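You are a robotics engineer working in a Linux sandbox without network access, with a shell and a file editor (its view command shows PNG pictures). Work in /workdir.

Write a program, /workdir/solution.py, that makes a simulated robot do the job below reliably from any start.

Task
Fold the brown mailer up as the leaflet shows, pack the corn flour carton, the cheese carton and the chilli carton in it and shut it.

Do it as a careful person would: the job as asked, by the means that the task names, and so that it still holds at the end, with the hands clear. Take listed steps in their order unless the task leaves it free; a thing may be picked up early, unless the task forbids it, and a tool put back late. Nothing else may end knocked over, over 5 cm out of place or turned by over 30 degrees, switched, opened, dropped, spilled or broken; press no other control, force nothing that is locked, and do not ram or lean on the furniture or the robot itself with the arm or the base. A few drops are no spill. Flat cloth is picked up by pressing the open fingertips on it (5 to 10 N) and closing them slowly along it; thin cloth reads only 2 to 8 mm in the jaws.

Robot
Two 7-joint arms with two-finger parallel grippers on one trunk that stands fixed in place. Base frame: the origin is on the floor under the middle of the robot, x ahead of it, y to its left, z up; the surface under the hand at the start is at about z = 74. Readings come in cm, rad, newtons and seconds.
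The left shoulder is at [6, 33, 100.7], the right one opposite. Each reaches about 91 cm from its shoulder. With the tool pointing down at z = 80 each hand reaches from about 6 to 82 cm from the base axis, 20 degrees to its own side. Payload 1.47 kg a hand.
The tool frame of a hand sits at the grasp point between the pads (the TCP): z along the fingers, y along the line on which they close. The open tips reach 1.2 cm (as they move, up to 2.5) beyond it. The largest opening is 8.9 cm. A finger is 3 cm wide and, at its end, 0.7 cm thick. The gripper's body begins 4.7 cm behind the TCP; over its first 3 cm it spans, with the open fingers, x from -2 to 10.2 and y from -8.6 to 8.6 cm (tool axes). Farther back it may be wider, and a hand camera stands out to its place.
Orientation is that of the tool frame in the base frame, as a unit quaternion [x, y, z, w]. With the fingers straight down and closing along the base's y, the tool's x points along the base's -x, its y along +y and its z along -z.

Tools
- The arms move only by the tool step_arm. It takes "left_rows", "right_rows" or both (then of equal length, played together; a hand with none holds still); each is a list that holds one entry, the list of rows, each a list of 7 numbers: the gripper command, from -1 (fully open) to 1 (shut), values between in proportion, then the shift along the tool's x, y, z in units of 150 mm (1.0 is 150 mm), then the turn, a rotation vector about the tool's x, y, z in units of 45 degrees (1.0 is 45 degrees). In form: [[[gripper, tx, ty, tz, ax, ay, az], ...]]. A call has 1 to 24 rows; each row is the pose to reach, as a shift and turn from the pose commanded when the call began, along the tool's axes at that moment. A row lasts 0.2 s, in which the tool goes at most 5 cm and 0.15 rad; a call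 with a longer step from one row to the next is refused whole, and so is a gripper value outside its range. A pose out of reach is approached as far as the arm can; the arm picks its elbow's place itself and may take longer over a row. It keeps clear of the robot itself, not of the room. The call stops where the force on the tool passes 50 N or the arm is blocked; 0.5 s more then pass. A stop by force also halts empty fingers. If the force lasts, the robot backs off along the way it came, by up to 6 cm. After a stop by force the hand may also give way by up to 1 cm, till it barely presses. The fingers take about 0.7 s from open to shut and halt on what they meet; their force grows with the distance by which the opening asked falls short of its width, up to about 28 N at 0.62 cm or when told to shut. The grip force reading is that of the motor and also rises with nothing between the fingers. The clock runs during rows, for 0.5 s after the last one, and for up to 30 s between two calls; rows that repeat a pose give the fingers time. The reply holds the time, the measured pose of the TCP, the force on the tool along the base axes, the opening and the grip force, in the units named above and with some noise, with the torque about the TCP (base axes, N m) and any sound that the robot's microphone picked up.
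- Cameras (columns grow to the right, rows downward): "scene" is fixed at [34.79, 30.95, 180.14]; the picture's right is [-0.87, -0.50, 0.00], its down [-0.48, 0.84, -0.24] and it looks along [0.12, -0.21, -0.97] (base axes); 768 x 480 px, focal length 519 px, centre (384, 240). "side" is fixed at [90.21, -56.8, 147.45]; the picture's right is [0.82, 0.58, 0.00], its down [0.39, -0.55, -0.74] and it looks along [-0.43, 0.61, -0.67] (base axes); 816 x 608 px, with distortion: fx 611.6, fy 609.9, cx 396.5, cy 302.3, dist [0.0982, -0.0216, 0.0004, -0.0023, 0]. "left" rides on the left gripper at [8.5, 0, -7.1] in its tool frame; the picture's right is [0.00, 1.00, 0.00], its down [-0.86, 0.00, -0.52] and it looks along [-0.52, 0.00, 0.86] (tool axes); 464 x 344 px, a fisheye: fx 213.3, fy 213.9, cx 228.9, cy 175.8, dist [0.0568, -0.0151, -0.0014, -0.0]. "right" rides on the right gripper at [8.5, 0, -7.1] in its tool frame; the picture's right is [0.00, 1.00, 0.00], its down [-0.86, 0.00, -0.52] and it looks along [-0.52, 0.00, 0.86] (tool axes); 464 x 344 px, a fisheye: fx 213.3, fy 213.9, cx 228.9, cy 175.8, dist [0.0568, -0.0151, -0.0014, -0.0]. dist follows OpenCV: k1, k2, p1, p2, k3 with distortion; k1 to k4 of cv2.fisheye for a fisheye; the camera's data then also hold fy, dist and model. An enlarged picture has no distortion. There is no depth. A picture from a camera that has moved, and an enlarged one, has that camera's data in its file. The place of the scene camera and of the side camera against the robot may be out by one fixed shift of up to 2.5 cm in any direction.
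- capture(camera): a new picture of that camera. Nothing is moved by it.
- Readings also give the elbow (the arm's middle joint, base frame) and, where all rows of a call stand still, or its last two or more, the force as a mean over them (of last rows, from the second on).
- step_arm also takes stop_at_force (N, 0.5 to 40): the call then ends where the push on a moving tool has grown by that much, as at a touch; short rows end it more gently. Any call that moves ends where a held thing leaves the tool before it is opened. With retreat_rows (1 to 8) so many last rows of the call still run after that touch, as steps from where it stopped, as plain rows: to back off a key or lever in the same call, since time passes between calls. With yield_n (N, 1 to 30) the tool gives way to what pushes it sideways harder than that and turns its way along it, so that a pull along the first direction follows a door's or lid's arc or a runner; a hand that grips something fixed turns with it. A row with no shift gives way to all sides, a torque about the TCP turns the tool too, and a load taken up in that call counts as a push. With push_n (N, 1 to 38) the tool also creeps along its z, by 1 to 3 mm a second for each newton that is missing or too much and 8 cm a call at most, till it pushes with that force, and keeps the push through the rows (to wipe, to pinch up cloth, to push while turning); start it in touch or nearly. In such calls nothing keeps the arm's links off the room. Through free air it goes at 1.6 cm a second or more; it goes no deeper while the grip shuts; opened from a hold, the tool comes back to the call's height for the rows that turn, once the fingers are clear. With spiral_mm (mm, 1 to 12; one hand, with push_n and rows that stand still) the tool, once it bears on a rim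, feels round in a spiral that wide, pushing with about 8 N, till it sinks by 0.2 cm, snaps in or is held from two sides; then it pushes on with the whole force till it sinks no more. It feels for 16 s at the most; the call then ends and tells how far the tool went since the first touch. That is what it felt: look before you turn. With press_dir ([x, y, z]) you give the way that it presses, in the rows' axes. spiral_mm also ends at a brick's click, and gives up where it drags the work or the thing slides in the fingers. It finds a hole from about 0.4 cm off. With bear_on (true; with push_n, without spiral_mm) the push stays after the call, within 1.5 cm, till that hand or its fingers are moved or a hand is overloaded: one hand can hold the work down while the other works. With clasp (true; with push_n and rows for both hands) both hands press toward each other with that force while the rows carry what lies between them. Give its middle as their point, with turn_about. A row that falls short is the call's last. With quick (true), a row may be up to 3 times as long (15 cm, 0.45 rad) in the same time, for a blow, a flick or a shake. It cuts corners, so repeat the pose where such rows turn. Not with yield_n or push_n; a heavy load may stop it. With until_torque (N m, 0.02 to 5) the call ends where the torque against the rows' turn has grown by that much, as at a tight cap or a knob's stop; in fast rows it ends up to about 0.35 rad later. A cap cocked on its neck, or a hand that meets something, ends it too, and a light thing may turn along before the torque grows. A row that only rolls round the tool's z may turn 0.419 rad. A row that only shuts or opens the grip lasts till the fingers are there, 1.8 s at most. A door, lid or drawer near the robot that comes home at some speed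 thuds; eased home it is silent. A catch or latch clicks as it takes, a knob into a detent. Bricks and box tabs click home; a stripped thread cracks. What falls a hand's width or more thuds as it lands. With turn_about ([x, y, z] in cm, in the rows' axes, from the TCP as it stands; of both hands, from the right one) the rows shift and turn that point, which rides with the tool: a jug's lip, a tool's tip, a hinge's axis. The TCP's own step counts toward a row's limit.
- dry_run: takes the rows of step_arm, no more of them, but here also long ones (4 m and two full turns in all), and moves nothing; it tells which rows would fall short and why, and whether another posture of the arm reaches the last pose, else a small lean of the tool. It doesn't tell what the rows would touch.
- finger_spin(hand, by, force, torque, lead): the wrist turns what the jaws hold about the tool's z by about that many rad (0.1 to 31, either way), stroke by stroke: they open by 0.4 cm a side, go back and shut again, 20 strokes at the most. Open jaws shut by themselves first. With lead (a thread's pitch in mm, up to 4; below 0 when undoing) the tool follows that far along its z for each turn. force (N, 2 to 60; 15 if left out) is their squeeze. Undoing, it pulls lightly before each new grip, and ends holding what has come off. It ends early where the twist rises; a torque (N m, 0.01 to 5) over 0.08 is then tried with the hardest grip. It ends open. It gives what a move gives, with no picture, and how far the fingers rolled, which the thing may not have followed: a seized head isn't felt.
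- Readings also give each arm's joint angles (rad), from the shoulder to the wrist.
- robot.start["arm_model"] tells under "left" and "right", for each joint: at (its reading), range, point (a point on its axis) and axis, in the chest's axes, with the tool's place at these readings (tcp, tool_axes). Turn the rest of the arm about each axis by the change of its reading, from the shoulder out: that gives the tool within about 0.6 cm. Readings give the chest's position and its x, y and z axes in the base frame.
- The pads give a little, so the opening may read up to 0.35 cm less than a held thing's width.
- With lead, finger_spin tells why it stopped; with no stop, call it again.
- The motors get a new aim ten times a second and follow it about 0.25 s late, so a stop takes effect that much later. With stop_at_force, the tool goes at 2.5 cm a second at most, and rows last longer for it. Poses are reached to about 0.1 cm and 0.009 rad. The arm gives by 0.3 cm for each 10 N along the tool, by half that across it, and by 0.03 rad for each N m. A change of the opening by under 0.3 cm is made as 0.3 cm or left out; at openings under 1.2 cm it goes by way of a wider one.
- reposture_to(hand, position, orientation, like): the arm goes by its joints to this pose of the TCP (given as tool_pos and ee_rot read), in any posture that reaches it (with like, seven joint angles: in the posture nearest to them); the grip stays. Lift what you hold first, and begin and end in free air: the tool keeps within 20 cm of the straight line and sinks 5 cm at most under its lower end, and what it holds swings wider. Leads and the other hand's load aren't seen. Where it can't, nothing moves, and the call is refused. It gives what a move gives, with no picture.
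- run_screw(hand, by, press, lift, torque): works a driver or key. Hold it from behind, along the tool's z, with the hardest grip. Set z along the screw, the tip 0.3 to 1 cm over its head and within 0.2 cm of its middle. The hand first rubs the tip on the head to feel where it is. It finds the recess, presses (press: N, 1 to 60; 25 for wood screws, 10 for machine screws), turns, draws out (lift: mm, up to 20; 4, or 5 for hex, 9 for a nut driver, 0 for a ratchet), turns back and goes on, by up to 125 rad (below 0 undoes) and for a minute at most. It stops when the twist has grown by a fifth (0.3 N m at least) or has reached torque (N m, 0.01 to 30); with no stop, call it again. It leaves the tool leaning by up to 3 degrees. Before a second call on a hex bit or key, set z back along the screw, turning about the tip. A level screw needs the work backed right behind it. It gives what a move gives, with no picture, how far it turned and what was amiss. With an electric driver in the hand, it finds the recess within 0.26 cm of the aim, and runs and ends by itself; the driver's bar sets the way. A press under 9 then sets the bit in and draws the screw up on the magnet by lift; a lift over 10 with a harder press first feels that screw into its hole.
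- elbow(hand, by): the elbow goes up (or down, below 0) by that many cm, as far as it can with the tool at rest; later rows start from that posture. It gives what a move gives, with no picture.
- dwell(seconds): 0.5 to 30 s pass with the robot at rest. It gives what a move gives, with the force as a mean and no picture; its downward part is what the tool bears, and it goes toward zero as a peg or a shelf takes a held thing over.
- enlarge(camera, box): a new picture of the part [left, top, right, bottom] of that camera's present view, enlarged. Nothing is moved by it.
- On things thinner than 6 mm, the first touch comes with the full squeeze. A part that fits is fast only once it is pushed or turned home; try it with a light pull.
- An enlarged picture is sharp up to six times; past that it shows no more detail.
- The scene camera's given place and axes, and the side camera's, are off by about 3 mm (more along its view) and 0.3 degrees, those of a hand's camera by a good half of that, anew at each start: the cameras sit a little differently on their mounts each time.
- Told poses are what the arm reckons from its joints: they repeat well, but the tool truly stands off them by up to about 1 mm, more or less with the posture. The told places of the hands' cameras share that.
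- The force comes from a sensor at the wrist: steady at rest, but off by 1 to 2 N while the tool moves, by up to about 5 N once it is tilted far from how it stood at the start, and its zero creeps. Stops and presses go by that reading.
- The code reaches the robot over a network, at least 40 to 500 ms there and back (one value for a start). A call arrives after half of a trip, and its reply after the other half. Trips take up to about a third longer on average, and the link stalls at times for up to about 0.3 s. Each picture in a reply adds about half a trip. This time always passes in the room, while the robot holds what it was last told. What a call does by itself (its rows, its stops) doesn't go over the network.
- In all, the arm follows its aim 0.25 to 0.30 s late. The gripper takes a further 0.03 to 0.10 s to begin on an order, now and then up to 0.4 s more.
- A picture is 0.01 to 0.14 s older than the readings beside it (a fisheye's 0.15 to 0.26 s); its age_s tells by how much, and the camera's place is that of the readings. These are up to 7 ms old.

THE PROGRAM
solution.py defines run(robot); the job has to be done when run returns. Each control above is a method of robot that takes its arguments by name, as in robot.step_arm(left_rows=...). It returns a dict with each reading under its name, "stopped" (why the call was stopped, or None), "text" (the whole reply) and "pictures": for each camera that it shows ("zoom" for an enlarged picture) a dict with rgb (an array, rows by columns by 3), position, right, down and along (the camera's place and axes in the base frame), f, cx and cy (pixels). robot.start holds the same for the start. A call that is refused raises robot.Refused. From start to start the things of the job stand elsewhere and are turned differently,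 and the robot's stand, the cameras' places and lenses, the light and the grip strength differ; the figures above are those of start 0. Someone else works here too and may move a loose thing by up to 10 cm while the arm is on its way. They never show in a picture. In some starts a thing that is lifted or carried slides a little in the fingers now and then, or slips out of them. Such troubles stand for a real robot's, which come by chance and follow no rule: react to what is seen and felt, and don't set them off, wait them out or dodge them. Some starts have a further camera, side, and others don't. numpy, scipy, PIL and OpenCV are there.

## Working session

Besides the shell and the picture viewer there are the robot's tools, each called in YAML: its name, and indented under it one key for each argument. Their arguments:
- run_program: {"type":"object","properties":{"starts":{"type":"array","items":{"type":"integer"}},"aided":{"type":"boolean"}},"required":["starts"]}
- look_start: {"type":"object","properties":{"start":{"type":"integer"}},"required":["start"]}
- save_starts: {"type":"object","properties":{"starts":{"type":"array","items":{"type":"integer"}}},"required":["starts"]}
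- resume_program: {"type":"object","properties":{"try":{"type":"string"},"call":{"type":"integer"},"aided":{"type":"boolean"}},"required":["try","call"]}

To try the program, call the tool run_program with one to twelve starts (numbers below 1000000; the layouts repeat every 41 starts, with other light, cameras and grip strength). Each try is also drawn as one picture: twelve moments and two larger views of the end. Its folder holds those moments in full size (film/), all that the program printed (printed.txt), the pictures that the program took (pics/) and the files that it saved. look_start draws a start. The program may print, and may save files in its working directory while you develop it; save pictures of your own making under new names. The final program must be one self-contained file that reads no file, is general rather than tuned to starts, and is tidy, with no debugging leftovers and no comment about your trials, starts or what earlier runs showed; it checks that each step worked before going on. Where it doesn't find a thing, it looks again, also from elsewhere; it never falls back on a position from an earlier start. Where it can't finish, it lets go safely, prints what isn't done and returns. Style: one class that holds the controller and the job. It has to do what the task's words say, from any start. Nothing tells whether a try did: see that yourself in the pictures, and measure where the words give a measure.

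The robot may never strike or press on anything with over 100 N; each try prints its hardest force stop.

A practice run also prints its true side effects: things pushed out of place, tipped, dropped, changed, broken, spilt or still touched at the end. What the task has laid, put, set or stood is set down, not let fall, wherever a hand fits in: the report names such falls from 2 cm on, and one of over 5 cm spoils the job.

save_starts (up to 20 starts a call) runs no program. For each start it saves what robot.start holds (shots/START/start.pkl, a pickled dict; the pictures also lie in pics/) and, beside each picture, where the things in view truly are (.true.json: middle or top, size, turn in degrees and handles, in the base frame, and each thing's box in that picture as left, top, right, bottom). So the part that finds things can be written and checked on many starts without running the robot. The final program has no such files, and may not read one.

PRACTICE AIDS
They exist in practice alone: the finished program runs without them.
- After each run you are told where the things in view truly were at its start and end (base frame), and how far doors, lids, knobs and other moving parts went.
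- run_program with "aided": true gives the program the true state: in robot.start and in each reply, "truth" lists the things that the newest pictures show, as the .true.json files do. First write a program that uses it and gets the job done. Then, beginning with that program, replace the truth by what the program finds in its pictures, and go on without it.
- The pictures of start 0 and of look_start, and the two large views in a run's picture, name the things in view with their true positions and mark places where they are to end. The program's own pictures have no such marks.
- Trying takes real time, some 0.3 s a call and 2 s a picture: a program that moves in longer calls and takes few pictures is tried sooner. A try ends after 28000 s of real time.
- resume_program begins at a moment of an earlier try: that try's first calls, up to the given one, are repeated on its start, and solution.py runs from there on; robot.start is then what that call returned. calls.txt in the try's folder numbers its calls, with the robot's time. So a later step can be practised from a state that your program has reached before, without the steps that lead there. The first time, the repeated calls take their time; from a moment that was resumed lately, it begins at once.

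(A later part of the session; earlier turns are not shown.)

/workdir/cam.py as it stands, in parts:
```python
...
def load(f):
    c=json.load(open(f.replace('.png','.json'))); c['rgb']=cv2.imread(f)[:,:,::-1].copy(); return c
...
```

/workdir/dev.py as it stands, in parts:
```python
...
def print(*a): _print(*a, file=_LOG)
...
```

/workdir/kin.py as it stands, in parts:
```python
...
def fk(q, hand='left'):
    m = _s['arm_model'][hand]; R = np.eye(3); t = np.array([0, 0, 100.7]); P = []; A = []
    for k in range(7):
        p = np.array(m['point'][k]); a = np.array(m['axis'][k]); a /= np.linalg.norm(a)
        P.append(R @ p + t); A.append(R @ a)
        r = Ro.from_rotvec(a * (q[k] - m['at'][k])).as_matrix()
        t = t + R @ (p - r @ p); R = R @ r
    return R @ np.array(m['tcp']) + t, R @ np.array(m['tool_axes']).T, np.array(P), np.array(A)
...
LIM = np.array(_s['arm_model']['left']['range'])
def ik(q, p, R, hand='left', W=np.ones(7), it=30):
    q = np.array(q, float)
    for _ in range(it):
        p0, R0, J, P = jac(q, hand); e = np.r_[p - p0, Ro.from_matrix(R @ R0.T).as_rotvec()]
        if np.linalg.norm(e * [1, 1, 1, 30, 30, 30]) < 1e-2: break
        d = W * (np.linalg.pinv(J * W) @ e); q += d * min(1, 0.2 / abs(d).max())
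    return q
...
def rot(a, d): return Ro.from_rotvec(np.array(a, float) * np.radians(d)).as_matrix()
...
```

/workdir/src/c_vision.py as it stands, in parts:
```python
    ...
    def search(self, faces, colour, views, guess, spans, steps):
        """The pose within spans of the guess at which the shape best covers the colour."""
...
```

```bash
cd /workdir && cat kin.py; cat x2.py; ls runs | tail -12; ./sm.py 055
```

```text
import pickle, numpy as np
from scipy.spatial.transform import Rotation as Ro
_s = pickle.load(open('/workdir/shots/12/start.pkl', 'rb'))
def fk(q, hand='left'):
    m = _s['arm_model'][hand]; R = np.eye(3); t = np.array([0, 0, 100.7]); P = []; A = []
    for k in range(7):
        p = np.array(m['point'][k]); a = np.array(m['axis'][k]); a /= np.linalg.norm(a)
        P.append(R @ p + t); A.append(R @ a)
        r = Ro.from_rotvec(a * (q[k] - m['at'][k])).as_matrix()
        t = t + R @ (p - r @ p); R = R @ r
    return R @ np.array(m['tcp']) + t, R @ np.array(m['tool_axes']).T, np.array(P), np.array(A)
def jac(q, hand='left'):
    p, R, P, A = fk(q, hand); return p, R, np.vstack([np.cross(A, p - P).T, A.T]), P
LIM = np.array(_s['arm_model']['left']['range'])
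def ik(q, p, R, hand='left', W=np.ones(7), it=30):
    q = np.array(q, float)
    for _ in range(it):
        p0, R0, J, P = jac(q, hand); e = np.r_[p - p0, Ro.from_matrix(R @ R0.T).as_rotvec()]
        if np.linalg.norm(e * [1, 1, 1, 30, 30, 30]) < 1e-2: break
        d = W * (np.linalg.pinv(J * W) @ e); q += d * min(1, 0.2 / abs(d).max())
    return q
if __name__ == '__main__':
    np.set_printoptions(precision=2, suppress=True)
    for q in ([1.4,-1.4,-1.5,2.3,-.7,1.1,-2.6], [.4,.3,.2,1.9,-.2,.9,-2.5], [1.9,-1.4,-1.8,2.1,-.8,.8,-2.7], [1.4, -0.54, -0.85, 2.19, -0.41, 1.35, -2.42]):
        p, R, P, A = fk(q); print(p, R[:, 2], 'elbow', P[3], P[2], 'wrist', P[5])
def rot(a, d): return Ro.from_rotvec(np.array(a, float) * np.radians(d)).as_matrix()
X, Y, Z = np.eye(3); ACROSS = np.column_stack([-Y, -X, -Z]); ALONG = np.column_stack([-X, Y, -Z])
def world(tip, axes, box=(48, .7, -90), hand='left'):
    side = -1 if hand == 'left' else 1; F = rot(Z, box[2]) * (side, 1, 1); R = F @ axes * (1, side, 1)
    return np.array([*box[:2], 74]) + F @ np.array(tip, float) - 2.5 * R[:, 2], R
def corner(q, hand='left'):
    p, R, P, A = fk(q, hand); return P[4] + 34.25 * A[4]
def manifold(q, p, R, hand='left', n=60):
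    q = ik(q, p, R, hand, it=200); out = [q]
    for sgn in (1, -1):
        r = q.copy(); last = None
        for _ in range(n):
            v = np.linalg.svd(jac(r, hand)[2])[2][-1]; v *= (np.sign(v[0]) * sgn if last is None else np.sign(v @ last)); last = v
            r = ik(r + 0.1 * v, p, R, hand); out.append(r) if sgn > 0 else out.insert(0, r)
    return np.array(out)
def _steps(s):
    def test(pose):
        s.pose = pose; s.table = 75.5; s.pinches_card = lambda h: True
        for h in s.HANDS: s.stand_by(h)
        for h in s.HANDS:
            s.angles.update(front=72, back=70)
            for wall in ('front', 'back'): s.fold_ear(h, wall); s.stand_by(h)
            s.right_back_wall(h)
            s.move(h, (vec(28, -2, 14), *s.roll_pose(0, 0)[1:]), vec(28, 0, 1.5)); s.move(h, vec(22.3, 0, 1.5))
            s.move(h, *[s.roll_pose(a, 0) for a in range(20, 98, 14)]); s.move(h, *[s.roll_pose(a, 0) for a in range(84, 35, -24)], vec(27, 0, 14)); s.stand_by(h)
            s.start_roll(h); s.move(h, *[s.roll_pose(90, a) for a in range(70, 161, 30)]); s.move(h, (vec(9.9, 0.3, 1.9), rot(X, 24) @ s.ACROSS, 2.2)); s.shift(h, vec(0, -2, 9)); s.stand_by(h)
            if h == 'right': s.crease_tuck(h)
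            s.crease_wing(h)
    return [('a', lambda: test(vec(45, -3, -87))), ('b', lambda: test(vec(52, -3, -92)))]
Dev.steps = _steps
051_start14
051_start2
052_start1
052_start12
052_start18
052_start3
053_start12
054_start12
055_start1
055_start12
055_start13
055_start3
== 055_start1
<0@0> 
edge 20.25 [ 37.4 4. -62.3] {'corn flour': array([51.1, 34. , 16.7]), 'cheese': array([ 41.2, -23.8, -15.1]), 'chilli': array([ 30.4, -31.6, 166.3])}
<1@3> <2@47> HL <3@62> p7.2 p7.8 p6.5 p6.7 p5.9 p5.3 p4.6 p-0.1 <4@92> BW72 L17 BW34 FW27 L8 <5@111> <6@130> FW71 BW72 <7@143> FW58 RFE88 BW54 FW75 RBE83 
#162 fold_ear:833 l:[17. -3.7 8.8] F[-0.2 1.5 -0.4] w0.0 ['ELBOW 65']
LFE91 
#167 fold_ear:833 l:[17. 4.9 9.5] F[ 0. 1.4 -0.4] w0.0 ['ELBOW 64']
LBE85 <8@169> 
#174 raise_side:907 l:[28. -0. 1.5] F[-0.2 1.4 -0.2] w0.0 ['ELBOW 67']
#176 raise_side:909 l:[22.3 0. 1.5] F[ 0.4 1.4 -0.4] w0.0 ['ELBOW 65']
#179 raise_side:912 l:[27. -0. 14.] F[-0.3 1.5 -0.5] w0.0 ['ELBOW 66']
BW67 LOW43 <9@196> click#209 BW86 FW91 LBE78 LOW30 RIW90 HL <10@216> ROW90 RWT89 
loc#220 err 0.0,0.2,1 sh0.70 L~4 | M45.0,-2.6,-91 BW=86 FW=90 LFE=88 L=7 RBE=90 RFE=90 RIW=90 ROW=90 RWT=89
HL click#229 
#233 untwist:217 l:[30.3 -5.8 35.8] F[ 0.1 0.6 -0.1] w0.0 ['left hand out of reach, approached as far as the arm can: row 5 (row 5: joint 1, 7 at its ', 'SHORT left 5.8cm 1deg j[ 3.1 0.5 -3. 2. 0.1 1.6 -3.1]']
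UNTWIST left [ 2.8 0.4 -2.6 2.3 0.2 1.2 -3.1] [ 1.1 -0.8 -0.7 2.2 -0.4 1.6 -2.6]
LIW91 RBE90 <11@239> LBE90 LOW90 LWT88 
#251 lay_in:604 l:[ 7.5 -0.2 8.6] F[-1.5 -1.2 -0.5] w4.96 ['in row 9 (right hand): the force on the tool passed its limit at 50 N (the readings are from after the', 'SHORT left 5.2cm 1deg j[ 2.6 -0.5 -2. 2.2 -
FAILED RuntimeError('stopped in row 9 (right hand): the force on the tool passed its limit at 50 N (the readings are from after the stop); the commanded pose is now the measured one')
[fail #253] M46.0,-4.0,-97 BW=90 FW=90 LFE=90 LIW=91 LOW=90 LWT=88 L=9 RBE=90 RFE=90 RIW=90 ROW=90 RWT=89
== 055_start12
<0@0> 
edge 35.0 [ 47.5 -4.9 -103.3] {'corn flour': array([51.2, 31.8, 40. ]), 'cheese': array([ 46.1, -37.5, -6.8]), 'chilli': array([ 75.1, -26.1, -5.7])}
<1@3> <2@36> <3@50> p6.2 p7.2 p8.7 p8.5 p6.6 p7.8 p7. p5.5 p5. p-0.1 <4@80> BW75 L14 BW34 FW27 L7 <5@98> <6@103> FW71 BW71 <7@116> FW56 RFE87 BW56 FW75 RBE83 
#135 fold_ear:833 l:[17. -3.7 8.8] F[-0.5 -0.4 0. ] w0.0 ['ELBOW 65']
LFE89 
#140 fold_ear:833 l:[17. 4.9 9.4] F[-0.1 0.2 -0.5] w0.0 ['ELBOW 64']
LBE83 <8@142> 
#147 raise_side:907 l:[28. -0. 1.5] F[-0.2 -0.2 -0.4] w0.0 ['ELBOW 67']
#149 raise_side:909 l:[22.3 -0. 1.5] F[ 0.3 0.3 -0.8] w0.0 ['ELBOW 65']
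#152 raise_side:912 l:[27. 0. 14.] F[-0.5 -0. -0.5] w0.0 ['ELBOW 67']
BW67 LOW43 <9@170> click#183 BW88 FW91 L-6 RIW88 HL <10@190> ROW90 RWT91 RBE90 click#201 LIW86 <11@209> LBE90 LOW90 LWT94 HL corn None true(-31.6,2.7,z75.0,15) corn -2.25 true(-2.5,0.1,z75.3,0) corn -6.25 true(-6.7,0.1,z75.3,-1) <12@256> chee 2.25 true(2.4,-0.0,z75.2,0) chee 6.5 true(6.7,-0.0,z75.2,0) <13@282> chil 0.0 true(0.2,0.2,z75.2,0) <14@303> RLW91 <15@331> LLW90 
[end #345] M47.3,-2.9,-91 BW=91 FW=89 LFE=90 LIW=86 LLW=90 LOW=90 LWT=94 L=91 RBE=90 RFE=90 RIW=89 RLW=91 ROW=90 RWT=91 TF=89
DONE #345 t=788 real=1242
== 055_start13
<0@0> 
edge 30.0 [ 54.7 17.9 119.6] {'corn flour': array([ 52.7, 45.5, 135. ]), 'cheese': array([ 48.9, -28.3, -101.7]), 'chilli': array([ 62.2, -14.6, 54.7])}
<1@3> <2@36> HL HL HL HL HL HL HL <3@99> 
UNTWIST right [-2.3 0.5 2.5 2.4 -0.3 1.2 -2.7] [ 1.1 -0.8 -0.7 2.2 -0.4 1.6 -2.6]
p6.8 p8.1 p7.7 p7.3 p7.6 p5.3 p0.3 p0.1 p7.2 p7.8 p8.5 p5.6 p6.2 p5.1 p3.4 p3.2 p2.8 p-0. <4@158> BW72 L17 BW34 FW27 L9 <5@175> <6@181> FW71 BW70 <7@194> FW57 RFE86 BW54 FW75 RBE81 
#211 fold_ear:831 l:[ 14.1 -10.9 1.8] F[ 0.9 -0.2 0.5] w0.0 ['ELBOW 62']
#213 fold_ear:833 l:[17. -3.7 8.8] F[ 0.4 -0.1 -0.2] w0.0 ['ELBOW 66']
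LFE87 
#218 fold_ear:833 l:[17. 4.9 9.4] F[0.2 0.4 0. ] w0.0 ['ELBOW 64']
LBE85 <8@220> 
#225 raise_side:907 l:[28. 0. 1.5] F[ 0.3 -0.1 0. ] w0.0 ['ELBOW 68']
#227 raise_side:909 l:[22.3 0. 1.5] F[2.3 0.4 0.3] w0.0 ['ELBOW 66']
#230 raise_side:912 l:[27. -0. 14.] F[0.4 0.4 0.2] w0.0 ['ELBOW 67']
BW65 LOW43 <9@247> click#260 BW86 FW91 RIW98 HL <10@268> ROW90 RWT81 RBE90 
#273 start_roll:935 l:[21.3 -0. 5.3] F[0.4 0.3 0.2] w0.0 ['ELBOW 62']
click#279 
loc#284 err -0.1,-0.6,1 sh1.00 L~6 | M46.0,-2.2,-96 BW=89 FW=90 LFE=90 LIW=86 L=8 RBE=90 RFE=90 RIW=98 ROW=90 RWT=81
<11@287> corn None true(-23.4,-6.9,z75.0,10) LIW86 LOW90 LWT93 
#322 lay_in:604 l:[3.7 0. 8.8] F[19.8 0.3 6.1] w5.01 r:[10. -1.5 7.1] F[17.1 -4. 3.6] w0.0 ['SHORT left 1.6cm 4deg j[ 0.3 0.4 0.3 1.9 -0.1 0.8 -2.7]']
corn None true(-28.8,-2.4,z75.0,3) 
UNTWIST left [-1.2 0.2 1.5 2. -0.2 1.2 -3.1] [ 1.1 -0.8 -0.7 2.2 -0.4 1.6 -2.6]
#337 pick:498 l:[25.4 -2.3 20.3] F[ 0.1 -0. 0.1] w7.68 ['left hand out of reach, approached as far as the arm can: row 7 (row 7: joint 7 at its end', 'left hand out of reach, approached as far as the arm can: 
RLW31 RWT93 corn None true(-29.9,1.4,z75.0,-5) 
#361 pick:498 l:[25.5 -2.3 20.3] F[0.4 0.1 0. ] w7.72 ['left hand out of reach, approached as far as the arm can: row 7 (row 7: joint 7 at its end', 'left hand out of reach, approached as far as the arm can: r
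carton corn flour False [ 56.1 15.2 341. ] ([57.2, 14.9, 75.0], 161.0)
#368 pick:498 l:[25.4 -2.2 20.2] F[-0. -0.3 0.4] w7.72 ['left hand out of reach, approached as far as the arm can: row 7 (row 7: joint 7 at its end', 'left hand out of reach, approached as far as the arm can: 
#370 pick:507 l:[25.4 -2.2 20.2] F[ 0.1 -0.3 0.4] w8.03 ['left hand out of reach, approached as far as the arm can: row 1 (row 1: joint 7 at its end', 'SHORT left 17.5cm 140deg j[ 2.6 -1.7 -0.9 1.7 -1.6 2.2 -3
#371 pick:508 l:[25.2 -1.7 17.2] F[ 0.3 -0. 0.2] w8.03 ['left hand out of reach, approached as far as the arm can: row 1 (row 1: joint 7 at its end']
#375 pick:514 l:[25.1 -1.3 16.7] F[ 0.7 -0.2 0.6] w8.03 ['left hand out of reach, approached as far as the arm can: row 1 (row 1: joint 7 at its end', 'SHORT left 3.4cm 0deg j[ 2.5 -1.6 -1.1 1.7 -1.5 2.1 -3.1]
#376 pick:498 l:[25.1 -1.4 16.7] F[ 0.5 -0.1 -0.1] w8.03 ['left hand out of reach, approached as far as the arm can: row 1 (row 1: joint 7 at its end', 'SHORT left 3.4cm 141deg j[ 2.5 -1.6 -1.1 1.8 -1.5 2.1 -3
#378 pick:507 l:[25.1 -1.4 16.7] F[ 0.6 -0.2 0.1] w8.03 ['left hand out of reach, approached as far as the arm can: row 1 (row 1: joint 7 at its end', 'SHORT left 13.9cm 141deg j[ 2.5 -1.6 -1.1 1.8 -1.5 2.1 -3
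#379 pick:508 l:[25. -1.1 14.3] F[ 0.7 -0.4 0.3] w8.03 ['left hand out of reach, approached as far as the arm can: row 1 (row 1: joint 7 at its end']
#383 pick:514 l:[24.9 -0.7 14.3] F[ 0.6 -0.3 0.3] w8.03 ['left hand out of reach, approached as far as the arm can: row 1 (row 1: joint 7 at its end', 'SHORT left 2.0cm 0deg j[ 2.5 -1.6 -1.1 1.8 -1.5 2. -3.1]'
#384 pick:498 l:[24.9 -0.7 14.3] F[ 0.5 -0.3 0.5] w8.03 ['left hand out of reach, approached as far as the arm can: row 1 (row 1: joint 7 at its end', 'SHORT left 2.0cm 141deg j[ 2.5 -1.6 -1.1 1.8 -1.5 2. -3.1
#386 pick:507 l:[24.9 -0.7 14.3] F[ 0.6 -0.4 0.1] w8.03 ['left hand out of reach, approached as far as the arm can: row 1 (row 1: joint 7 at its end', 'SHORT left 11.4cm 141deg j[ 2.5 -1.6 -1.1 1.8 -1.5 2. -3.
#387 pick:508 l:[24.7 -0.3 10.8] F[ 0.5 -0.3 0.4] w8.03 ['left hand out of reach, approached as far as the arm can: row 2 (row 2: joint 7 at its end']
#391 pick:514 l:[24.2 0.5 13. ] F[ 0.4 0.1 -0.3] w8.03 ['left hand out of reach, approached as far as the arm can: row 2 (row 2: joint 7 at its end', 'SHORT left 1.8cm 0deg j[ 2.5 -1.6 -1.2 1.7 -1.6 2. -3.1]']
#392 pick:498 l:[24.2 0.5 13. ] F[ 0.5 -0.1 0.3] w8.03 ['left hand out of reach, approached as far as the arm can: row 1 (row 1: joint 7 at its end', 'SHORT left 1.7cm 141deg j[ 2.5 -1.6 -1.2 1.7 -1.6 2. -3.1]
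#394 pick:507 l:[24.2 0.5 13. ] F[ 0.7 -0.1 0. ] w8.03 ['left hand out of reach, approached as far as the arm can: row 1 (row 1: joint 7 at its end', 'SHORT left 9.9cm 141deg j[ 2.5 -1.6 -1.2 1.7 -1.6 2. -3.1]
#395 pick:508 l:[24.1 0.9 4. ] F[0.5 0. 0.3] w8.03 ['left hand out of reach, approached as far as the arm can: row 6 (row 6: joint 7 at its end']
FAILED RuntimeError('the corn flour carton could not be picked up')
[fail #401] M48.6,-13.8,-104 LBE=90 LIW=86 LOW=90 LWT=93 L=11 RFE=90 RIW=86 RLW=69 ROW=90 RWT=93
#403 let_go:1103 l:[24.1 1.1 19.2] F[ 0.7 -0.2 0. ] w8.88 ['left hand out of reach, approached as far as the arm can: row 4 (row 4: joint 7 at its end', 'SHORT left 3.4cm 1deg j[ 2.6 -1.5 -1.1 1.6 -1.5 2.1 -3.
== 055_start3
<0@0> 
UNTWIST right [-1. -0.6 0.8 2.3 0.5 1.4 2.7] [ 1.1 -0.8 -0.7 2.2 -0.4 1.6 -2.6]
edge 30.0 [ 42.3 -6.5 -106.8] {'corn flour': array([60. , 26. , 56.1]), 'cheese': array([ 47.6, -34.7, -83.3]), 'chilli': array([ 62.5, -45.4, 6. ])}
<1@5> <2@27> <3@41> p6.5 p7.6 p7.4 p6.6 p5.6 p4.9 p4.4 p4.3 p-0.7 <4@71> BW84 L6 BW34 FW28 <5@89> <6@95> FW70 BW69 <7@108> FW56 RFE86 BW49 FW75 RBE80 
#127 fold_ear:833 l:[17. -3.7 8.8] F[-0.1 -0. 0.5] w0.0 ['ELBOW 65']
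LFE89 
#132 fold_ear:833 l:[17. 5.2 9.5] F[-0.5 -0.3 0.5] w0.0 ['ELBOW 64']
LBE83 <8@134> 
#139 raise_side:907 l:[28. -0. 1.5] F[ 0. -0.1 0.5] w0.0 ['ELBOW 67']
#141 raise_side:909 l:[22.3 0. 1.5] F[0.3 0. 0.4] w0.0 ['ELBOW 65']
#144 raise_side:912 l:[27. 0. 14.] F[-0.3 -0.2 0.2] w0.0 ['ELBOW 66']
BW65 LOW42 ROW42 <9@161> HL click#175 BW87 FW91 L-5 RIW90 HL <10@182> ROW90 RWT89 RBE90 click#193 
#198 untwist:217 l:[31.1 -6.9 35.7] F[ 0.3 -0.9 0.9] w0.0 ['left hand out of reach, approached as far as the arm can: row 5 (row 5: joint 1, 7 at its ', 'SHORT left 5.9cm 1deg j[ 3.1 0.5 -3. 2. 0.1 1.6 -3.1]']
UNTWIST left [ 2.7 0.4 -2.5 2.3 0.2 1.2 -3.1] [ 1.1 -0.8 -0.7 2.2 -0.4 1.6 -2.6]
LIW86 <11@204> LBE90 LOW90 LWT93 corn -2.5 true(-2.6,-0.0,z75.3,0) corn -6.5 true(-6.7,-0.0,z75.3,0) <12@231> chee 2.25 true(2.7,0.0,z75.2,1) chee 6.75 true(7.0,-0.0,z75.2,0) <13@257> chil 0.5 true(0.8,-0.2,z75.2,0) <14@278> RLW94 <15@306> LLW91 
[end #320] M45.5,-3.4,-90 BW=91 FW=89 LBE=90 LFE=90 LIW=86 LLW=91 LOW=90 LWT=93 L=79 RFE=90 RIW=90 RLW=94 ROW=90 RWT=89 TF=98
DONE #320 t=711 real=1189
```

```bash
cd /workdir && for r in 052_start18 052_start1 055_start12 055_start3 055_start1 055_start13 051_start2 051_start14; do echo "== $r"; python3 - <<E
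import re
out=[]
for l in open('/workdir/runs/$r/log.txt'):
    m=re.match(r'(\d+) .* #(\d+) t=',l)
    if m: out.append(f'<{m[1]}>')
    m=re.match(r'\s+loc#(\d+).*?sh[\d.]+(.*)\|(.*)',l)
    if m:
        t=re.search(r' L=(-?\d+)',m[3]); e=re.search(r' L~(-?\d+)',m[2]); b=re.search(r' BW=(-?\d+)',m[3])
        out.append(f"{b[1] if b else ''}/{t[1] if t else '0'}({e[1] if e else ''})")
print(' '.join(out))
E
done; grep -n "def peel" -A32 bak/src050/d_job.py
```

```text
== 052_start18
<0> <1> <2> /0() /0() <3> /0() <4> 84/6(3) 81/8(5) 35/0(3) <5> <6> 35/0(2) 70/0(1) <7> 70/0(-1) 52/0(-0) 52/0(1) 53/0(2) 54/0(2) 50/0(1) <8> 67/0(-0) /0(-1) 66/0(-1) 65/0(-3) <9> 87/-3(-6) <10> /0(-4) 88/0(-5) 89/0(-2) <11> /0(0) <12> /0(-1) <13> /0(-1) <14> /0(-1) 90/0(0) /0(-1) 90/-4(-2) <15> /0(-1) /0(102)
== 052_start1
<0> <1> <2> /0() /0() /0() <3> /0() <4> 85/5(1) 82/8(4) 36/0(2) <5> /0(1) /0(1) 35/0(1) <6> 35/0(1) 71/0(1) <7> 71/0(0) 54/0(-0) 54/0(-0) 54/0(1) 57/0(1) 53/0(0) <8> 68/0(-1) /0(-3) 67/0(-2) 66/0(-1) <9> 88/0(-3) <10> /0(-3) 88/0(-1) 89/0(1) <11> /0(0) <12> /0(1) <13> /0(2) <14> /0(2) 90/0(0) /0(-1) /-3(-2) /-3(-2)
== 055_start12
<0> <1> <2> /0() /0() /0() <3> /0() <4> 75/14(5) 75/15(10) 34/7(8) <5> <6> 34/0(7) 71/0(7) <7> 70/0(7) 56/0(7) 56/0(7) 56/8(8) 57/8(8) 51/0(7) <8> 67/7(6) /0(6) 66/7(6) 65/7(6) <9> 88/-6(-8) <10> /0(-5) 88/0(-4) 89/0(-2) <11> /0(-2) /0(-2) <12> /0(-1) <13> /0(-1) <14> /0(-1) 90/0(-2) /0(0) 90/0(1) <15> /0(1) /0(98)
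== 055_start3
<0> <1> <2> /0() /0() /0() <3> /0() <4> 84/6(2) 81/8(3) 34/0(1) <5> <6> 34/0(-1) 69/0(-1) <7> 69/0(0) 49/0(-1) 49/0(-1) 50/0(0) 52/0(1) 49/0(-0) <8> 65/0(0) /0(0) 64/0(0) 64/0(0) <9> 87/-5(-9) <10> /0(-6) 87/0(-8) 89/0(-5) <11> /0(-2) <12> /0(-4) <13> /0(-5) <14> /0(-4) 89/0(-2) /0(-1) 90/0(-3) <15> /0(-0) /0(90)
== 055_start1
<0> <1> <2> /0() /0() /0() <3> /0() <4> 72/17(3) 73/16(10) 34/8(10) <5> /0(11) /0(11) 33/8(10) <6> 33/0(10) 72/0(10) <7> 72/0(10) 54/0(11) 54/0(11) 56/9(10) 58/9(10) 52/0(9) <8> 67/8(7) /0(6) 67/8(7) 66/8(7) <9> 86/7(3) <10> /0(3) 86/7(4) 89/7(8) <11> /0(8)
== 055_start13
<0> <1> <2> /0() /0() /0() /0() /0() /0() /0() /0() /0() /0() <3> /0() /0() /5() <4> 72/17(3) 71/18(7) 34/9(7) <5> <6> 34/0(7) 70/0(9) <7> 70/0(10) 54/0(10) 54/0(10) 55/10(10) 57/10(10) 52/0(9) <8> 65/10(9) /0(8) 65/10(9) 64/10(9) <9> 86/5(-0) <10> /0(5) 88/8(4) 89/8(6) <11> 89/8(8) /0(11) /0(14)
== 051_start2
<0> <1> <2> /0() /0() /0() /0() /0() /0() <3> /0() <4> 86/4(2) 82/7(4) 35/0(2) <5> /0(-1) /0(-2) 35/0(-2) <6> 35/0(-2) 69/0(-1) <7> 68/0(0) 51/0(-0) 51/0(-0) 52/0(0) 54/0(1) 50/0(-0) <8> 66/0(-0) /0(-0) 65/0(-0) 64/0(-0) <9> 86/-3(-8) <10> /0(-5) 88/0(-4) 89/0(-1) <11> /0(-2)
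== 051_start14
<0> <1> <2> /0() /0() /0() <3> /0() <4> 84/6(3) 82/7(5) 34/0(3) <5> <6> 34/0(1) 70/0(0) <7> 70/0(0) 50/0(-0) 50/0(0) 51/0(1) 52/0(1) 50/0(0) <8> 67/0(1) /0(1) 66/0(0) 65/0(-0) <9> 87/-3(-7) <10> /0(-6) 87/0(-9) 89/0(-3) <11> /0(-1) <12> /0(-3)
273:    def peel(self, hand, squeeze):
274-        """Lifts the lid by friction on its wing's far edge, so that the back crease takes a first set."""
275-        slant = rot(Z, -19.5)
276-        outward, axes = slant @ Y, slant @ rot(Z, 2) @ rot(X, -3.5) @ self.ALONG
277-        pad = axes @ self.far_pad(self.OPEN, 0.2, 1.35)
278-        edge = vec(12.4, 23.7, 0) - 1.35 * slant @ X
279-        self.move(hand, (edge + 1.2 * outward + 8 * Z - pad, axes, self.OPEN), edge + 1.2 * outward + Z - pad, hold=3)
280-        free = self.force(hand)
281-        self.move(hand, edge + 1.2 * outward - 0.5 * Z - pad, speed=1, stop_at_force=2)
282-        edge[2] = (self.at(hand) + pad)[2] - 0.02
283-        gap, push = 0.8, 0
284-        while push < squeeze - 1.2:
285-            gap -= 0.2 if push < 2 else 0.15
286-            if gap < -1.4:
287-                return False
288-            self.move(hand, edge + gap * outward - pad, hold=3)
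289-            push = (self.force(hand) - free) @ outward
290-        crease = vec(0, 6.4, edge[2])
291-        arm = edge + gap * outward - crease
292-        for last in (12, 24, 36, 48):
293-            self.move(hand, *[crease + rot(X, a) @ (arm - 0.15 * min(1, a / 12) * Y) - pad
294-                              for a in np.linspace(last - 10, last, 6)], hold=3)
295-            push = (self.force(hand) - free) @ rot(X, last) @ outward
296-            if push < 1:
297-                break
298-        self.shift(hand, vec(0, 2, 2))
299-        return last > 24
300-
301-    def scoop_lid(self, hand):
302-        """Gets a finger under the lifted wing, swings the lid upright and pinches the wing."""
303-        def pose(angle, radius, opening=self.OPEN):
304-            late = ramp(angle, (25, 75), (0, 1))
305-            axes = rot(Z, 17 * (1 - late)) @ rot(Y, 45 * late) @ self.ALONG
```

```bash
cd /workdir && for r in 050 051_start2 051_start14 052_start18 052_start1 052_start12 052_start3 055_start1 055_start3 055_start12 055_start13; do echo "== $r"; grep -h " peel:" runs/$r*/full.txt | head -60 | python3 -c "
import sys,re
o=[]
for l in sys.stdin:
    m=re.search(r'r:\[\s*(\S+)\s+(\S+)\s+(\S+)\s*\] F\[\s*(\S+)\s+(\S+)\s+(\S+)\s*\]',l)
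    if m: o.append(f'({m[2]},{m[3]}|{m[4]},{m[5]},{m[6]})')
print(' '.join(o))
"; done; ./sm.py 052_start3 | head -20
```

```text
== 050

== 051_start2
(20.6,-0.2|-0.3,-0.5,-0.2) (20.6,-1.1|-0.1,-0.9,0.4) (20.,-1.1|-0.2,-0.,1.6) (19.8,-1.1|-0.2,-0.2,1.9) (19.6,-1.1|0.6,0.3,1.8) (19.4,-1.1|0.3,1.7,1.6) (19.3,-1.1|0.2,3.8,0.6) (19.1,-1.1|0.4,6.8,-0.1) (18.6,2.5|1.,6.8,1.) (17.5,6.|1.7,6.3,0.7) (15.7,9.1|1.8,5.7,1.9) (13.3,11.8|2.3,5.1,3.5) (15.3,13.8|-0.4,-0.6,-0.2)
== 051_start14
(20.6,-0.2|-0.,-0.2,0.2) (20.5,-1.|0.1,-0.,0.4) (20.,-1.|0.4,-0.2,1.6) (19.8,-1.|1.,0.3,1.5) (19.6,-1.|1.1,-0.,1.9) (19.4,-1.|0.4,0.4,1.4) (19.2,-1.|1.4,0.4,2.) (19.,-1.|0.2,5.5,0.1) (18.9,-1.|0.9,7.3,-0.2) (18.4,2.5|1.,7.7,1.1) (17.3,5.9|1.5,5.9,0.6) (15.5,9.|1.7,5.5,1.5) (13.1,11.7|1.7,4.6,2.7) (15.3,13.6|0.2,-0.4,0.1)
== 052_start18
(20.6,-0.2|-0.1,-0.3,-0.1) (20.6,-0.9|-0.1,-0.1,0.1) (20.,-0.9|-0.5,-0.3,1.5) (19.8,-0.9|0.3,0.,0.2) (19.6,-0.9|0.9,0.1,1.3) (19.4,-0.9|-0.,0.2,-0.2) (19.2,-0.9|-0.3,0.6,0.2) (19.,-0.9|0.4,2.8,0.1) (18.9,-0.9|0.6,5.5,-0.1) (18.8,-0.9|0.7,7.1,-0.3) (18.2,2.6|1.1,7.,0.6) (17.1,6.|1.6,6.1,0.4) (15.4,9.|2.4,5.3,1.5) (13.,11.7|1.9,4.4,2.1) (15.1,13.7|-0.1,-0.1,0.)
== 052_start1
(20.6,-0.2|-0.1,0.1,0.) (20.6,-0.9|0.,0.2,0.1) (20.,-0.9|-0.2,0.,0.1) (19.8,-0.9|0.1,0.6,0.8) (19.6,-0.9|1.1,0.9,-0.1) (19.4,-0.9|1.4,2.5,-0.4) (19.3,-0.9|0.8,6.,-0.4) (18.8,2.7|1.6,5.7,0.2) (17.6,6.2|2.1,4.7,0.1) (15.8,9.4|2.7,4.3,0.8) (13.4,12.1|2.7,4.,1.8) (15.3,14.1|-0.2,-0.1,-0.1) (20.6,-0.2|-0.1,0.3,-0.1) (20.4,-0.9|-0.2,-0.,0.1) (20.,-0.9|0.6,0.7,1.5) (19.8,-0.9|-0.2,-0.,0.2) (19.6,-0.9|1.,1.5,1.2) (19.4,-0.9|0.3,6.4,-0.2) (18.9,2.8|0.8,6.6,-0.1) (17.8,6.3|1.2,4.5,-0.6) (15.9,9.4|-0.3,0.1,-0.3) (18.,11.4|-0.,0.7,0.) (20.6,-0.2|-0.2,0.4,-0.4) (20.6,-0.9|-0.4,-0.3,0.3) (20.,-0.9|0.2,0.1,1.1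) (19.8,-0.9|0.6,1.,1.4) (19.6,-0.9|1.1,2.5,-0.2) (19.5,-0.9|1.2,4.7,-0.4) (19.3,-0.9|0.9,7.3,-0.3) (18.8,2.7|1.2,7.5,0.4) (17.7,6.2|1.8,6.2,0.5) (15.8,9.4|2.2,5.1,0.8) (13.4,12.1|2.3,4.3,1.6) (15.3,14.|-0.4,-0.1,-0.7) (20.6,-0.2|-0.1,-0.3,-0.1) (20.6,-0.9|-0.1,-0.1,0.1) (20.,-0.9|-0.5,-0.3,1.5) (19.8,-0.9|0.3,0.,0.2) (19.6,-0.9|0.9,0.1,1.3) (19.4,-0.9|-0.,0.2,-0.2) (19.2,-0.9|-0.3,0.6,0.2) (19.,-0.9|0.4,2.8,0.1) (18.9,-0.9|0.6,5.5,-0.1) (18.8,-0.9|0.7,7.1,-0.3) (18.2,2.6|1.1,7.,0.6) (17.1,6.|1.6,6.1,0.4) (15.4,9.|2.4,5.3,1.5) (13.,11.7|1.9,4.4,2.1) (15.1,13.7|-0.1,-0.1,0.)
== 052_start12
(20.6,-0.2|-0.1,0.3,-0.1) (20.4,-0.9|-0.2,-0.,0.1) (20.,-0.9|0.6,0.7,1.5) (19.8,-0.9|-0.2,-0.,0.2) (19.6,-0.9|1.,1.5,1.2) (19.4,-0.9|0.3,6.4,-0.2) (18.9,2.8|0.8,6.6,-0.1) (17.8,6.3|1.2,4.5,-0.6) (15.9,9.4|-0.3,0.1,-0.3) (18.,11.4|-0.,0.7,0.) (20.6,-0.2|-0.2,0.4,-0.4) (20.6,-0.9|-0.4,-0.3,0.3) (20.,-0.9|0.2,0.1,1.1) (19.8,-0.9|0.6,1.,1.4) (19.6,-0.9|1.1,2.5,-0.2) (19.5,-0.9|1.2,4.7,-0.4) (19.3,-0.9|0.9,7.3,-0.3) (18.8,2.7|1.2,7.5,0.4) (17.7,6.2|1.8,6.2,0.5) (15.8,9.4|2.2,5.1,0.8) (13.4,12.1|2.3,4.3,1.6) (15.3,14.|-0.4,-0.1,-0.7)
== 052_start3
(20.6,-0.2|0.,-0.5,0.2) (20.5,-1.|-0.4,-0.4,0.8) (20.,-1.|0.3,0.4,1.8) (19.8,-1.|1.1,0.1,2.1) (19.6,-1.|0.1,-0.3,0.2) (19.4,-1.|0.1,2.3,0.5) (19.3,-1.|0.,4.6,-0.2) (19.1,-1.|0.4,6.,-0.2) (18.6,2.6|1.,5.7,0.5) (17.5,6.|0.9,4.1,0.7) (15.7,9.2|-0.2,-0.3,0.) (17.7,11.1|-0.2,-0.5,-0.5) (20.6,-0.2|-0.6,-1.5,1.1) (20.6,-0.4|0.2,-1.2,1.3) (20.,-0.4|-0.9,-0.1,1.1) (19.8,-0.4|-0.1,-0.5,0.9) (19.6,-0.4|-0.3,-0.6,0.6) (19.4,-0.4|-0.3,-0.4,0.7) (19.2,-0.4|-0.4,-1.1,1.2) (19.,-0.4|-0.2,-0.5,0.6) (18.9,-0.4|-0.2,-0.8,0.2) (18.7,-0.4|0.7,0.5,0.6) (18.5,-0.4|0.7,1.8,1.4) (18.4,-0.4|1.2,2.7,1.7) (18.2,-0.4|1.8,4.2,2.) (18.1,-0.4|2.,5.7,2.6) (17.6,3.|-0.2,-0.5,-0.3) (19.6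,4.9|-0.3,-0.5,0.6) (20.6,-0.2|-0.3,-0.7,1.) (20.5,-0.3|-0.3,-1.1,1.3) (20.,-0.4|0.2,-0.5,0.4) (19.8,-0.4|-0.3,-0.1,0.5) (19.6,-0.4|-0.4,-0.5,0.1) (19.4,-0.4|-0.1,-0.6,0.7) (19.2,-0.4|-0.4,-0.7,0.9) (19.,-0.4|-0.2,-0.9,0.6) (18.9,-0.4|-0.2,-0.9,0.3) (18.7,-0.4|0.,-0.4,0.2) (18.5,-0.4|0.5,2.,1.1) (18.3,-0.4|1.,2.7,1.7) (18.2,-0.4|1.2,3.5,1.6) (20.6,-0.2|-0.3,-0.9,0.5) (20.6,-0.1|-0.4,-0.8,0.8) (20.,-0.1|-0.6,-0.7,0.7) (19.8,-0.1|0.1,-0.4,0.4) (19.6,-0.1|-0.1,-0.6,0.4) (19.4,-0.1|-0.1,-0.7,0.4) (19.2,-0.1|-0.1,-0.5,0.7) (19.,-0.1|0.,-0.6,0.) (18.9,-0.1|-0.4,-0.7,0.2) (18.7,-0.1|-0.4,-0.5,-0.2) (18.5,-0.1|0.5,0.6,0.8) (18.3,-0.1|0.7,2.1,1.4) (18.2,-0.1|1.2,3.1,1.7)
== 055_start1
(20.6,-0.2|-0.3,0.,0.1) (20.5,-1.|-0.1,-0.2,0.4) (20.,-1.|0.2,0.7,1.2) (19.8,-1.|-0.1,-0.3,0.1) (19.6,-1.|0.1,0.3,0.1) (19.4,-1.|0.7,2.8,-0.2) (19.3,-1.|0.5,4.2,-0.3) (19.2,-1.|0.6,5.6,-0.1) (19.1,-1.|1.5,7.2,-0.2) (18.8,1.4|2.1,7.8,0.3) (18.2,3.8|2.1,6.5,0.6) (17.3,6.|1.9,6.7,0.7) (16.2,8.1|1.6,5.9,1.1) (14.8,10.|2.,5.3,2.) (13.1,11.7|2.4,4.6,2.1) (15.2,13.7|-0.1,-0.1,0.) (20.6,-0.2|-0.1,0.3,-0.3) (20.4,-0.9|-0.,0.4,0.) (20.,-1.|0.1,0.7,1.) (19.8,-1.|-0.2,0.3,-0.2) (19.6,-1.|0.3,1.,-0.3) (19.4,-1.|-0.2,4.9,-0.6) (19.3,-1.|-0.1,5.5,-0.7) (19.2,-1.|0.5,6.2,-0.6) (19.1,-1.|1.,7.2,-0.6) (19.,-1.|1.8,8.7,-0.5) (18.8,1.4|2.2,8.5,0.) (18.2,3.8|2.2,6.6,0.1) (17.3,6.|2.5,7.8,1.) (16.2,8.1|2.3,7.,1.7) (14.8,10.|3.1,5.5,2.) (13.1,11.7|2.8,5.,2.3) (15.1,13.7|-0.4,-0.1,-0.6) (20.6,-0.2|-0.,0.3,0.9) (20.4,-1.|0.2,0.4,0.6) (20.,-1.|-0.1,0.3,1.4) (19.8,-1.|-0.,0.6,0.4) (19.6,-1.|0.1,0.3,1.5) (19.4,-1.|1.9,2.,-0.2) (19.3,-1.|2.1,3.3,0.) (19.2,-1.|2.1,4.9,0.2) (19.1,-1.|1.8,6.8,0.2) (19.,-1.|2.,8.1,0.2) (18.7,1.4|2.4,7.7,0.8) (18.2,3.7|2.5,7.3,1.1) (17.2,5.9|3.2,7.6,1.8) (16.1,8.|3.1,5.3,1.4) (14.7,9.9|0.1,0.3,0.4)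 (16.7,11.9|0.1,0.1,0.7) (20.6,-0.2|-0.2,-0.2,0.3) (20.6,-1.|-0.1,-0.4,0.7) (20.,-1.|-0.4,0.1,1.9) (19.8,-1.|0.9,0.7,2.) (19.6,-1.|0.3,0.4,2.2) (19.4,-1.|0.3,2.4,0.3) (19.3,-1.|1.,5.5,0.6) (19.2,-1.|1.,7.2,0.9) (19.1,-1.|1.3,7.8,1.2) (19.,-1.|1.5,8.5,1.2) (18.7,1.4|2.,5.6,1.1)
== 055_start3
(20.6,-0.2|-0.5,-0.6,0.1) (20.5,-1.|-0.1,-0.6,0.1) (20.,-1.|-0.7,0.2,1.8) (19.8,-1.|0.1,-0.9,2.9) (19.6,-1.|0.9,0.3,2.6) (19.4,-1.|0.7,2.4,1.5) (19.3,-1.|0.9,4.5,0.5) (19.2,-1.|0.7,6.5,-0.1) (19.1,-1.|1.7,7.6,0.1) (18.9,1.4|2.8,7.4,0.5) (18.3,3.7|2.4,6.6,1.2) (17.4,6.|2.3,5.6,1.2) (16.3,8.1|2.3,4.9,1.4) (14.9,10.1|2.,4.4,2.5) (13.2,11.8|2.4,4.3,3.1) (15.5,14.|-0.3,-0.7,0.)
== 055_start12
(20.6,-0.2|-0.1,0.3,-0.3) (20.4,-0.9|-0.,0.4,0.) (20.,-1.|0.1,0.7,1.) (19.8,-1.|-0.2,0.3,-0.2) (19.6,-1.|0.3,1.,-0.3) (19.4,-1.|-0.2,4.9,-0.6) (19.3,-1.|-0.1,5.5,-0.7) (19.2,-1.|0.5,6.2,-0.6) (19.1,-1.|1.,7.2,-0.6) (19.,-1.|1.8,8.7,-0.5) (18.8,1.4|2.2,8.5,0.) (18.2,3.8|2.2,6.6,0.1) (17.3,6.|2.5,7.8,1.) (16.2,8.1|2.3,7.,1.7) (14.8,10.|3.1,5.5,2.) (13.1,11.7|2.8,5.,2.3) (15.1,13.7|-0.4,-0.1,-0.6)
== 055_start13
(20.6,-0.2|-0.,0.3,0.9) (20.4,-1.|0.2,0.4,0.6) (20.,-1.|-0.1,0.3,1.4) (19.8,-1.|-0.,0.6,0.4) (19.6,-1.|0.1,0.3,1.5) (19.4,-1.|1.9,2.,-0.2) (19.3,-1.|2.1,3.3,0.) (19.2,-1.|2.1,4.9,0.2) (19.1,-1.|1.8,6.8,0.2) (19.,-1.|2.,8.1,0.2) (18.7,1.4|2.4,7.7,0.8) (18.2,3.7|2.5,7.3,1.1) (17.2,5.9|3.2,7.6,1.8) (16.1,8.|3.1,5.3,1.4) (14.7,9.9|0.1,0.3,0.4) (16.7,11.9|0.1,0.1,0.7) (20.6,-0.2|-0.2,-0.2,0.3) (20.6,-1.|-0.1,-0.4,0.7) (20.,-1.|-0.4,0.1,1.9) (19.8,-1.|0.9,0.7,2.) (19.6,-1.|0.3,0.4,2.2) (19.4,-1.|0.3,2.4,0.3) (19.3,-1.|1.,5.5,0.6) (19.2,-1.|1.,7.2,0.9) (19.1,-1.|1.3,7.8,1.2) (19.,-1.|1.5,8.5,1.2) (18.7,1.4|2.,5.6,1.1) (18.1,3.7|1.7,6.2,1.7) (17.1,5.9|1.6,5.1,1.3) (16.,7.9|1.7,3.4,0.4) (14.5,9.7|2.3,3.2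,1.1) (12.8,11.3|2.2,2.8,0.9) (14.9,13.2|-0.2,-0.,0.)
== 052_start3
<0@0> 
edge 29.75 [ 42.3 -6.6 -106.8] {'corn flour': array([59.9, 25.9, 56. ]), 'cheese': array([ 47.6, -34.7, -83.4]), 'chilli': array([ 62.5, -45.5, 5.8])}
<1@4> <2@15> <3@29> HL RLW15 
loc#64 err -0.2,0.0,0 sh0.76 B~19 | M45.5,1.6,-93 BW=3 L=22
loc#87 err -0.2,0.0,0 sh0.77 B~24 | M45.5,1.6,-93 RLW=14
loc#91 err -0.1,0.1,-1 sh0.70 B~24 | M45.6,1.5,-92 BW=6 L=27
loc#115 err -0.1,-0.0,-1 sh0.76 B~20 | M45.6,1.5,-92 BW=4 L=24
FAILED RuntimeError('the lid could not be lifted off the table')
[fail #137] M45.6,1.5,-93 RLW=13
```

```bash
cd /workdir && python3 - <<'E'
import json,glob,numpy as np
for n in range(20):
    T={}
    for f in glob.glob(f'shots/{n}/**/*.true.json',recursive=True):
        d=json.load(open(f))
        d=d if isinstance(d,list) else d.get('things',d.get('truth'))
        for t in d: T[t['name']]=t
    o=[]
    for k,t in T.items():
        if 'carton' in k:
            x,y,_=t['centre']; o.append(f"{k[:4]}({x:.0f},{y:.0f},{t['yaw']:.0f}) r{np.hypot(x-6,abs(y)-33):.0f}")
    m=T.get('brown mailer')
    print(n, m and (m['centre'][:2],m['yaw']), *sorted(o), [k for k in T if 'mailer' not in k and 'carton' not in k])
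E
```

```text
0 ([52.5, 4.4], -52.0) chee(60,-28,85) r54 chil(48,-28,-75) r42 corn(37,36,119) r31 []
1 ([37.4, 3.9], -63.0) chee(41,-24,165) r36 chil(30,-32,166) r25 corn(51,34,-164) r45 []
2 ([51.6, 3.9], -150.0) chee(40,-34,27) r34 chil(36,-21,55) r33 corn(45,40,86) r40 []
3 ([42.4, -6.5], -107.0) chee(48,-34,-83) r42 chil(62,-45,7) r58 corn(60,26,57) r54 []
4 ([50.1, 6.3], -76.0) chee(47,-38,112) r41 chil(64,-36,-41) r58 corn(53,39,-48) r47 []
5 ([50.5, -0.4], -91.0) chee(57,-39,90) r52 chil(68,-30,-7) r62 corn(55,45,151) r51 []
6 ([51.4, 10.6], -93.0) chee(47,-25,36) r42 chil(70,-19,-163) r65 corn(52,47,92) r49 []
7 ([37.2, 10.0], -68.0) chee(35,-21,-58) r31 chil(60,-31,-48) r54 corn(44,39,-10) r38 []
8 ([45.7, 7.2], -52.0) chee(50,-28,129) r44 chil(65,-17,27) r61 corn(48,51,64) r46 []
9 ([46.0, -2.4], -70.0) chee(37,-41,128) r32 chil(60,-37,-162) r54 corn(32,28,108) r27 []
10 ([44.3, 1.8], -72.0) chee(50,-41,-131) r44 chil(35,-41,-51) r30 corn(36,43,-15) r31 []
11 ([43.5, 8.6], -77.0) chee(49,-24,-29) r44 chil(33,-24,76) r28 corn(60,38,141) r55 []
12 ([47.6, -5.0], -103.0) chee(46,-38,-8) r40 chil(75,-26,178) r69 corn(51,32,40) r45 []
13 ([54.9, 18.2], 120.0) chee(49,-28,76) r43 chil(62,-14,51) r59 corn(53,46,-44) r48 []
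14 ([57.3, 11.0], -80.0) chee(48,-22,-108) r44 chil(74,-12,-25) r71 corn(50,42,20) r44 []
15 ([52.4, 12.1], 169.0) chee(46,-26,-68) r41 chil(57,-37,46) r52 corn(40,40,-75) r34 []
16 ([43.4, 6.3], -76.0) chee(47,-33,70) r41 chil(59,-27,-131) r53 corn(42,40,149) r37 []
17 ([44.8, 0.6], -114.0) chee(47,-29,103) r41 chil(63,-30,-167) r57 corn(62,35,110) r56 []
18 ([56.8, -7.9], -103.0) chee(49,-45,32) r45 chil(66,-32,-26) r60 corn(67,30,-110) r61 []
19 ([42.0, -1.0], -56.0) chee(36,-26,166) r31 chil(50,-30,159) r44 corn(46,30,-137) r40 []
```

```bash
cd /workdir && python3 - <<'E'
from kin import *
np.set_printoptions(precision=2, suppress=True)
print(LIM)
for z in (74.6+2.5, 74.6+2.5+9, 74.6+2.5+14):
  for lean in (-8,0,8,15):
    q=np.array([1.25,-0.6,-0.85,2.25,-0.45,1.3,-2.55]); best=0
    for r in np.arange(40,90,0.5):
        R=rot(Y,-lean)@np.diag([-1.,1,-1]); p=np.array([6+r,33,z])
        q=ik(q,p,R,it=100); p0,R0,_,_=fk(q)
        if np.linalg.norm(p-p0)>.1 or (q<LIM[:,0]).any() or (q>LIM[:,1]).any(): break
        best=r; qb=q
    print(z,lean,best,qb)
E
```

```text
[[-3.05  3.05]
 [-2.02  2.06]
 [-3.05  3.05]
 [-0.05  3.16]
 [-3.05  3.05]
 [-1.66  3.11]
 [-3.05  3.05]]
77.1 -8 68.5 [ 2.94 -1.32 -2.44  0.6  -0.67  1.49 -2.97]
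77.1 0 72.0 [ 2.93 -1.33 -2.44  0.61 -0.7   1.34 -2.96]
77.1 8 75.5 [ 2.95 -1.37 -2.43  0.56 -0.74  1.2  -2.96]
77.1 15 78.5 [ 3.   -1.45 -2.43  0.42 -0.76  1.11 -2.99]
86.1 -8 68.0 [ 3.02 -1.27 -2.46  0.38 -0.63  1.71 -3.02]
86.1 0 71.5 [ 2.96 -1.25 -2.35  0.5  -0.74  1.53 -2.98]
86.1 8 75.0 [ 2.94 -1.26 -2.33  0.52 -0.78  1.37 -2.97]
86.1 15 78.0 [ 2.95 -1.3  -2.33  0.5  -0.83  1.24 -2.97]
91.1 -8 66.5 [ 2.9  -1.12 -2.31  0.6  -0.7   1.72 -2.95]
91.1 0 70.5 [ 2.94 -1.17 -2.31  0.5  -0.75  1.61 -2.97]
91.1 8 74.0 [ 2.92 -1.17 -2.29  0.56 -0.79  1.44 -2.95]
91.1 15 77.0 [ 2.91 -1.19 -2.28  0.58 -0.83  1.29 -2.94]
```

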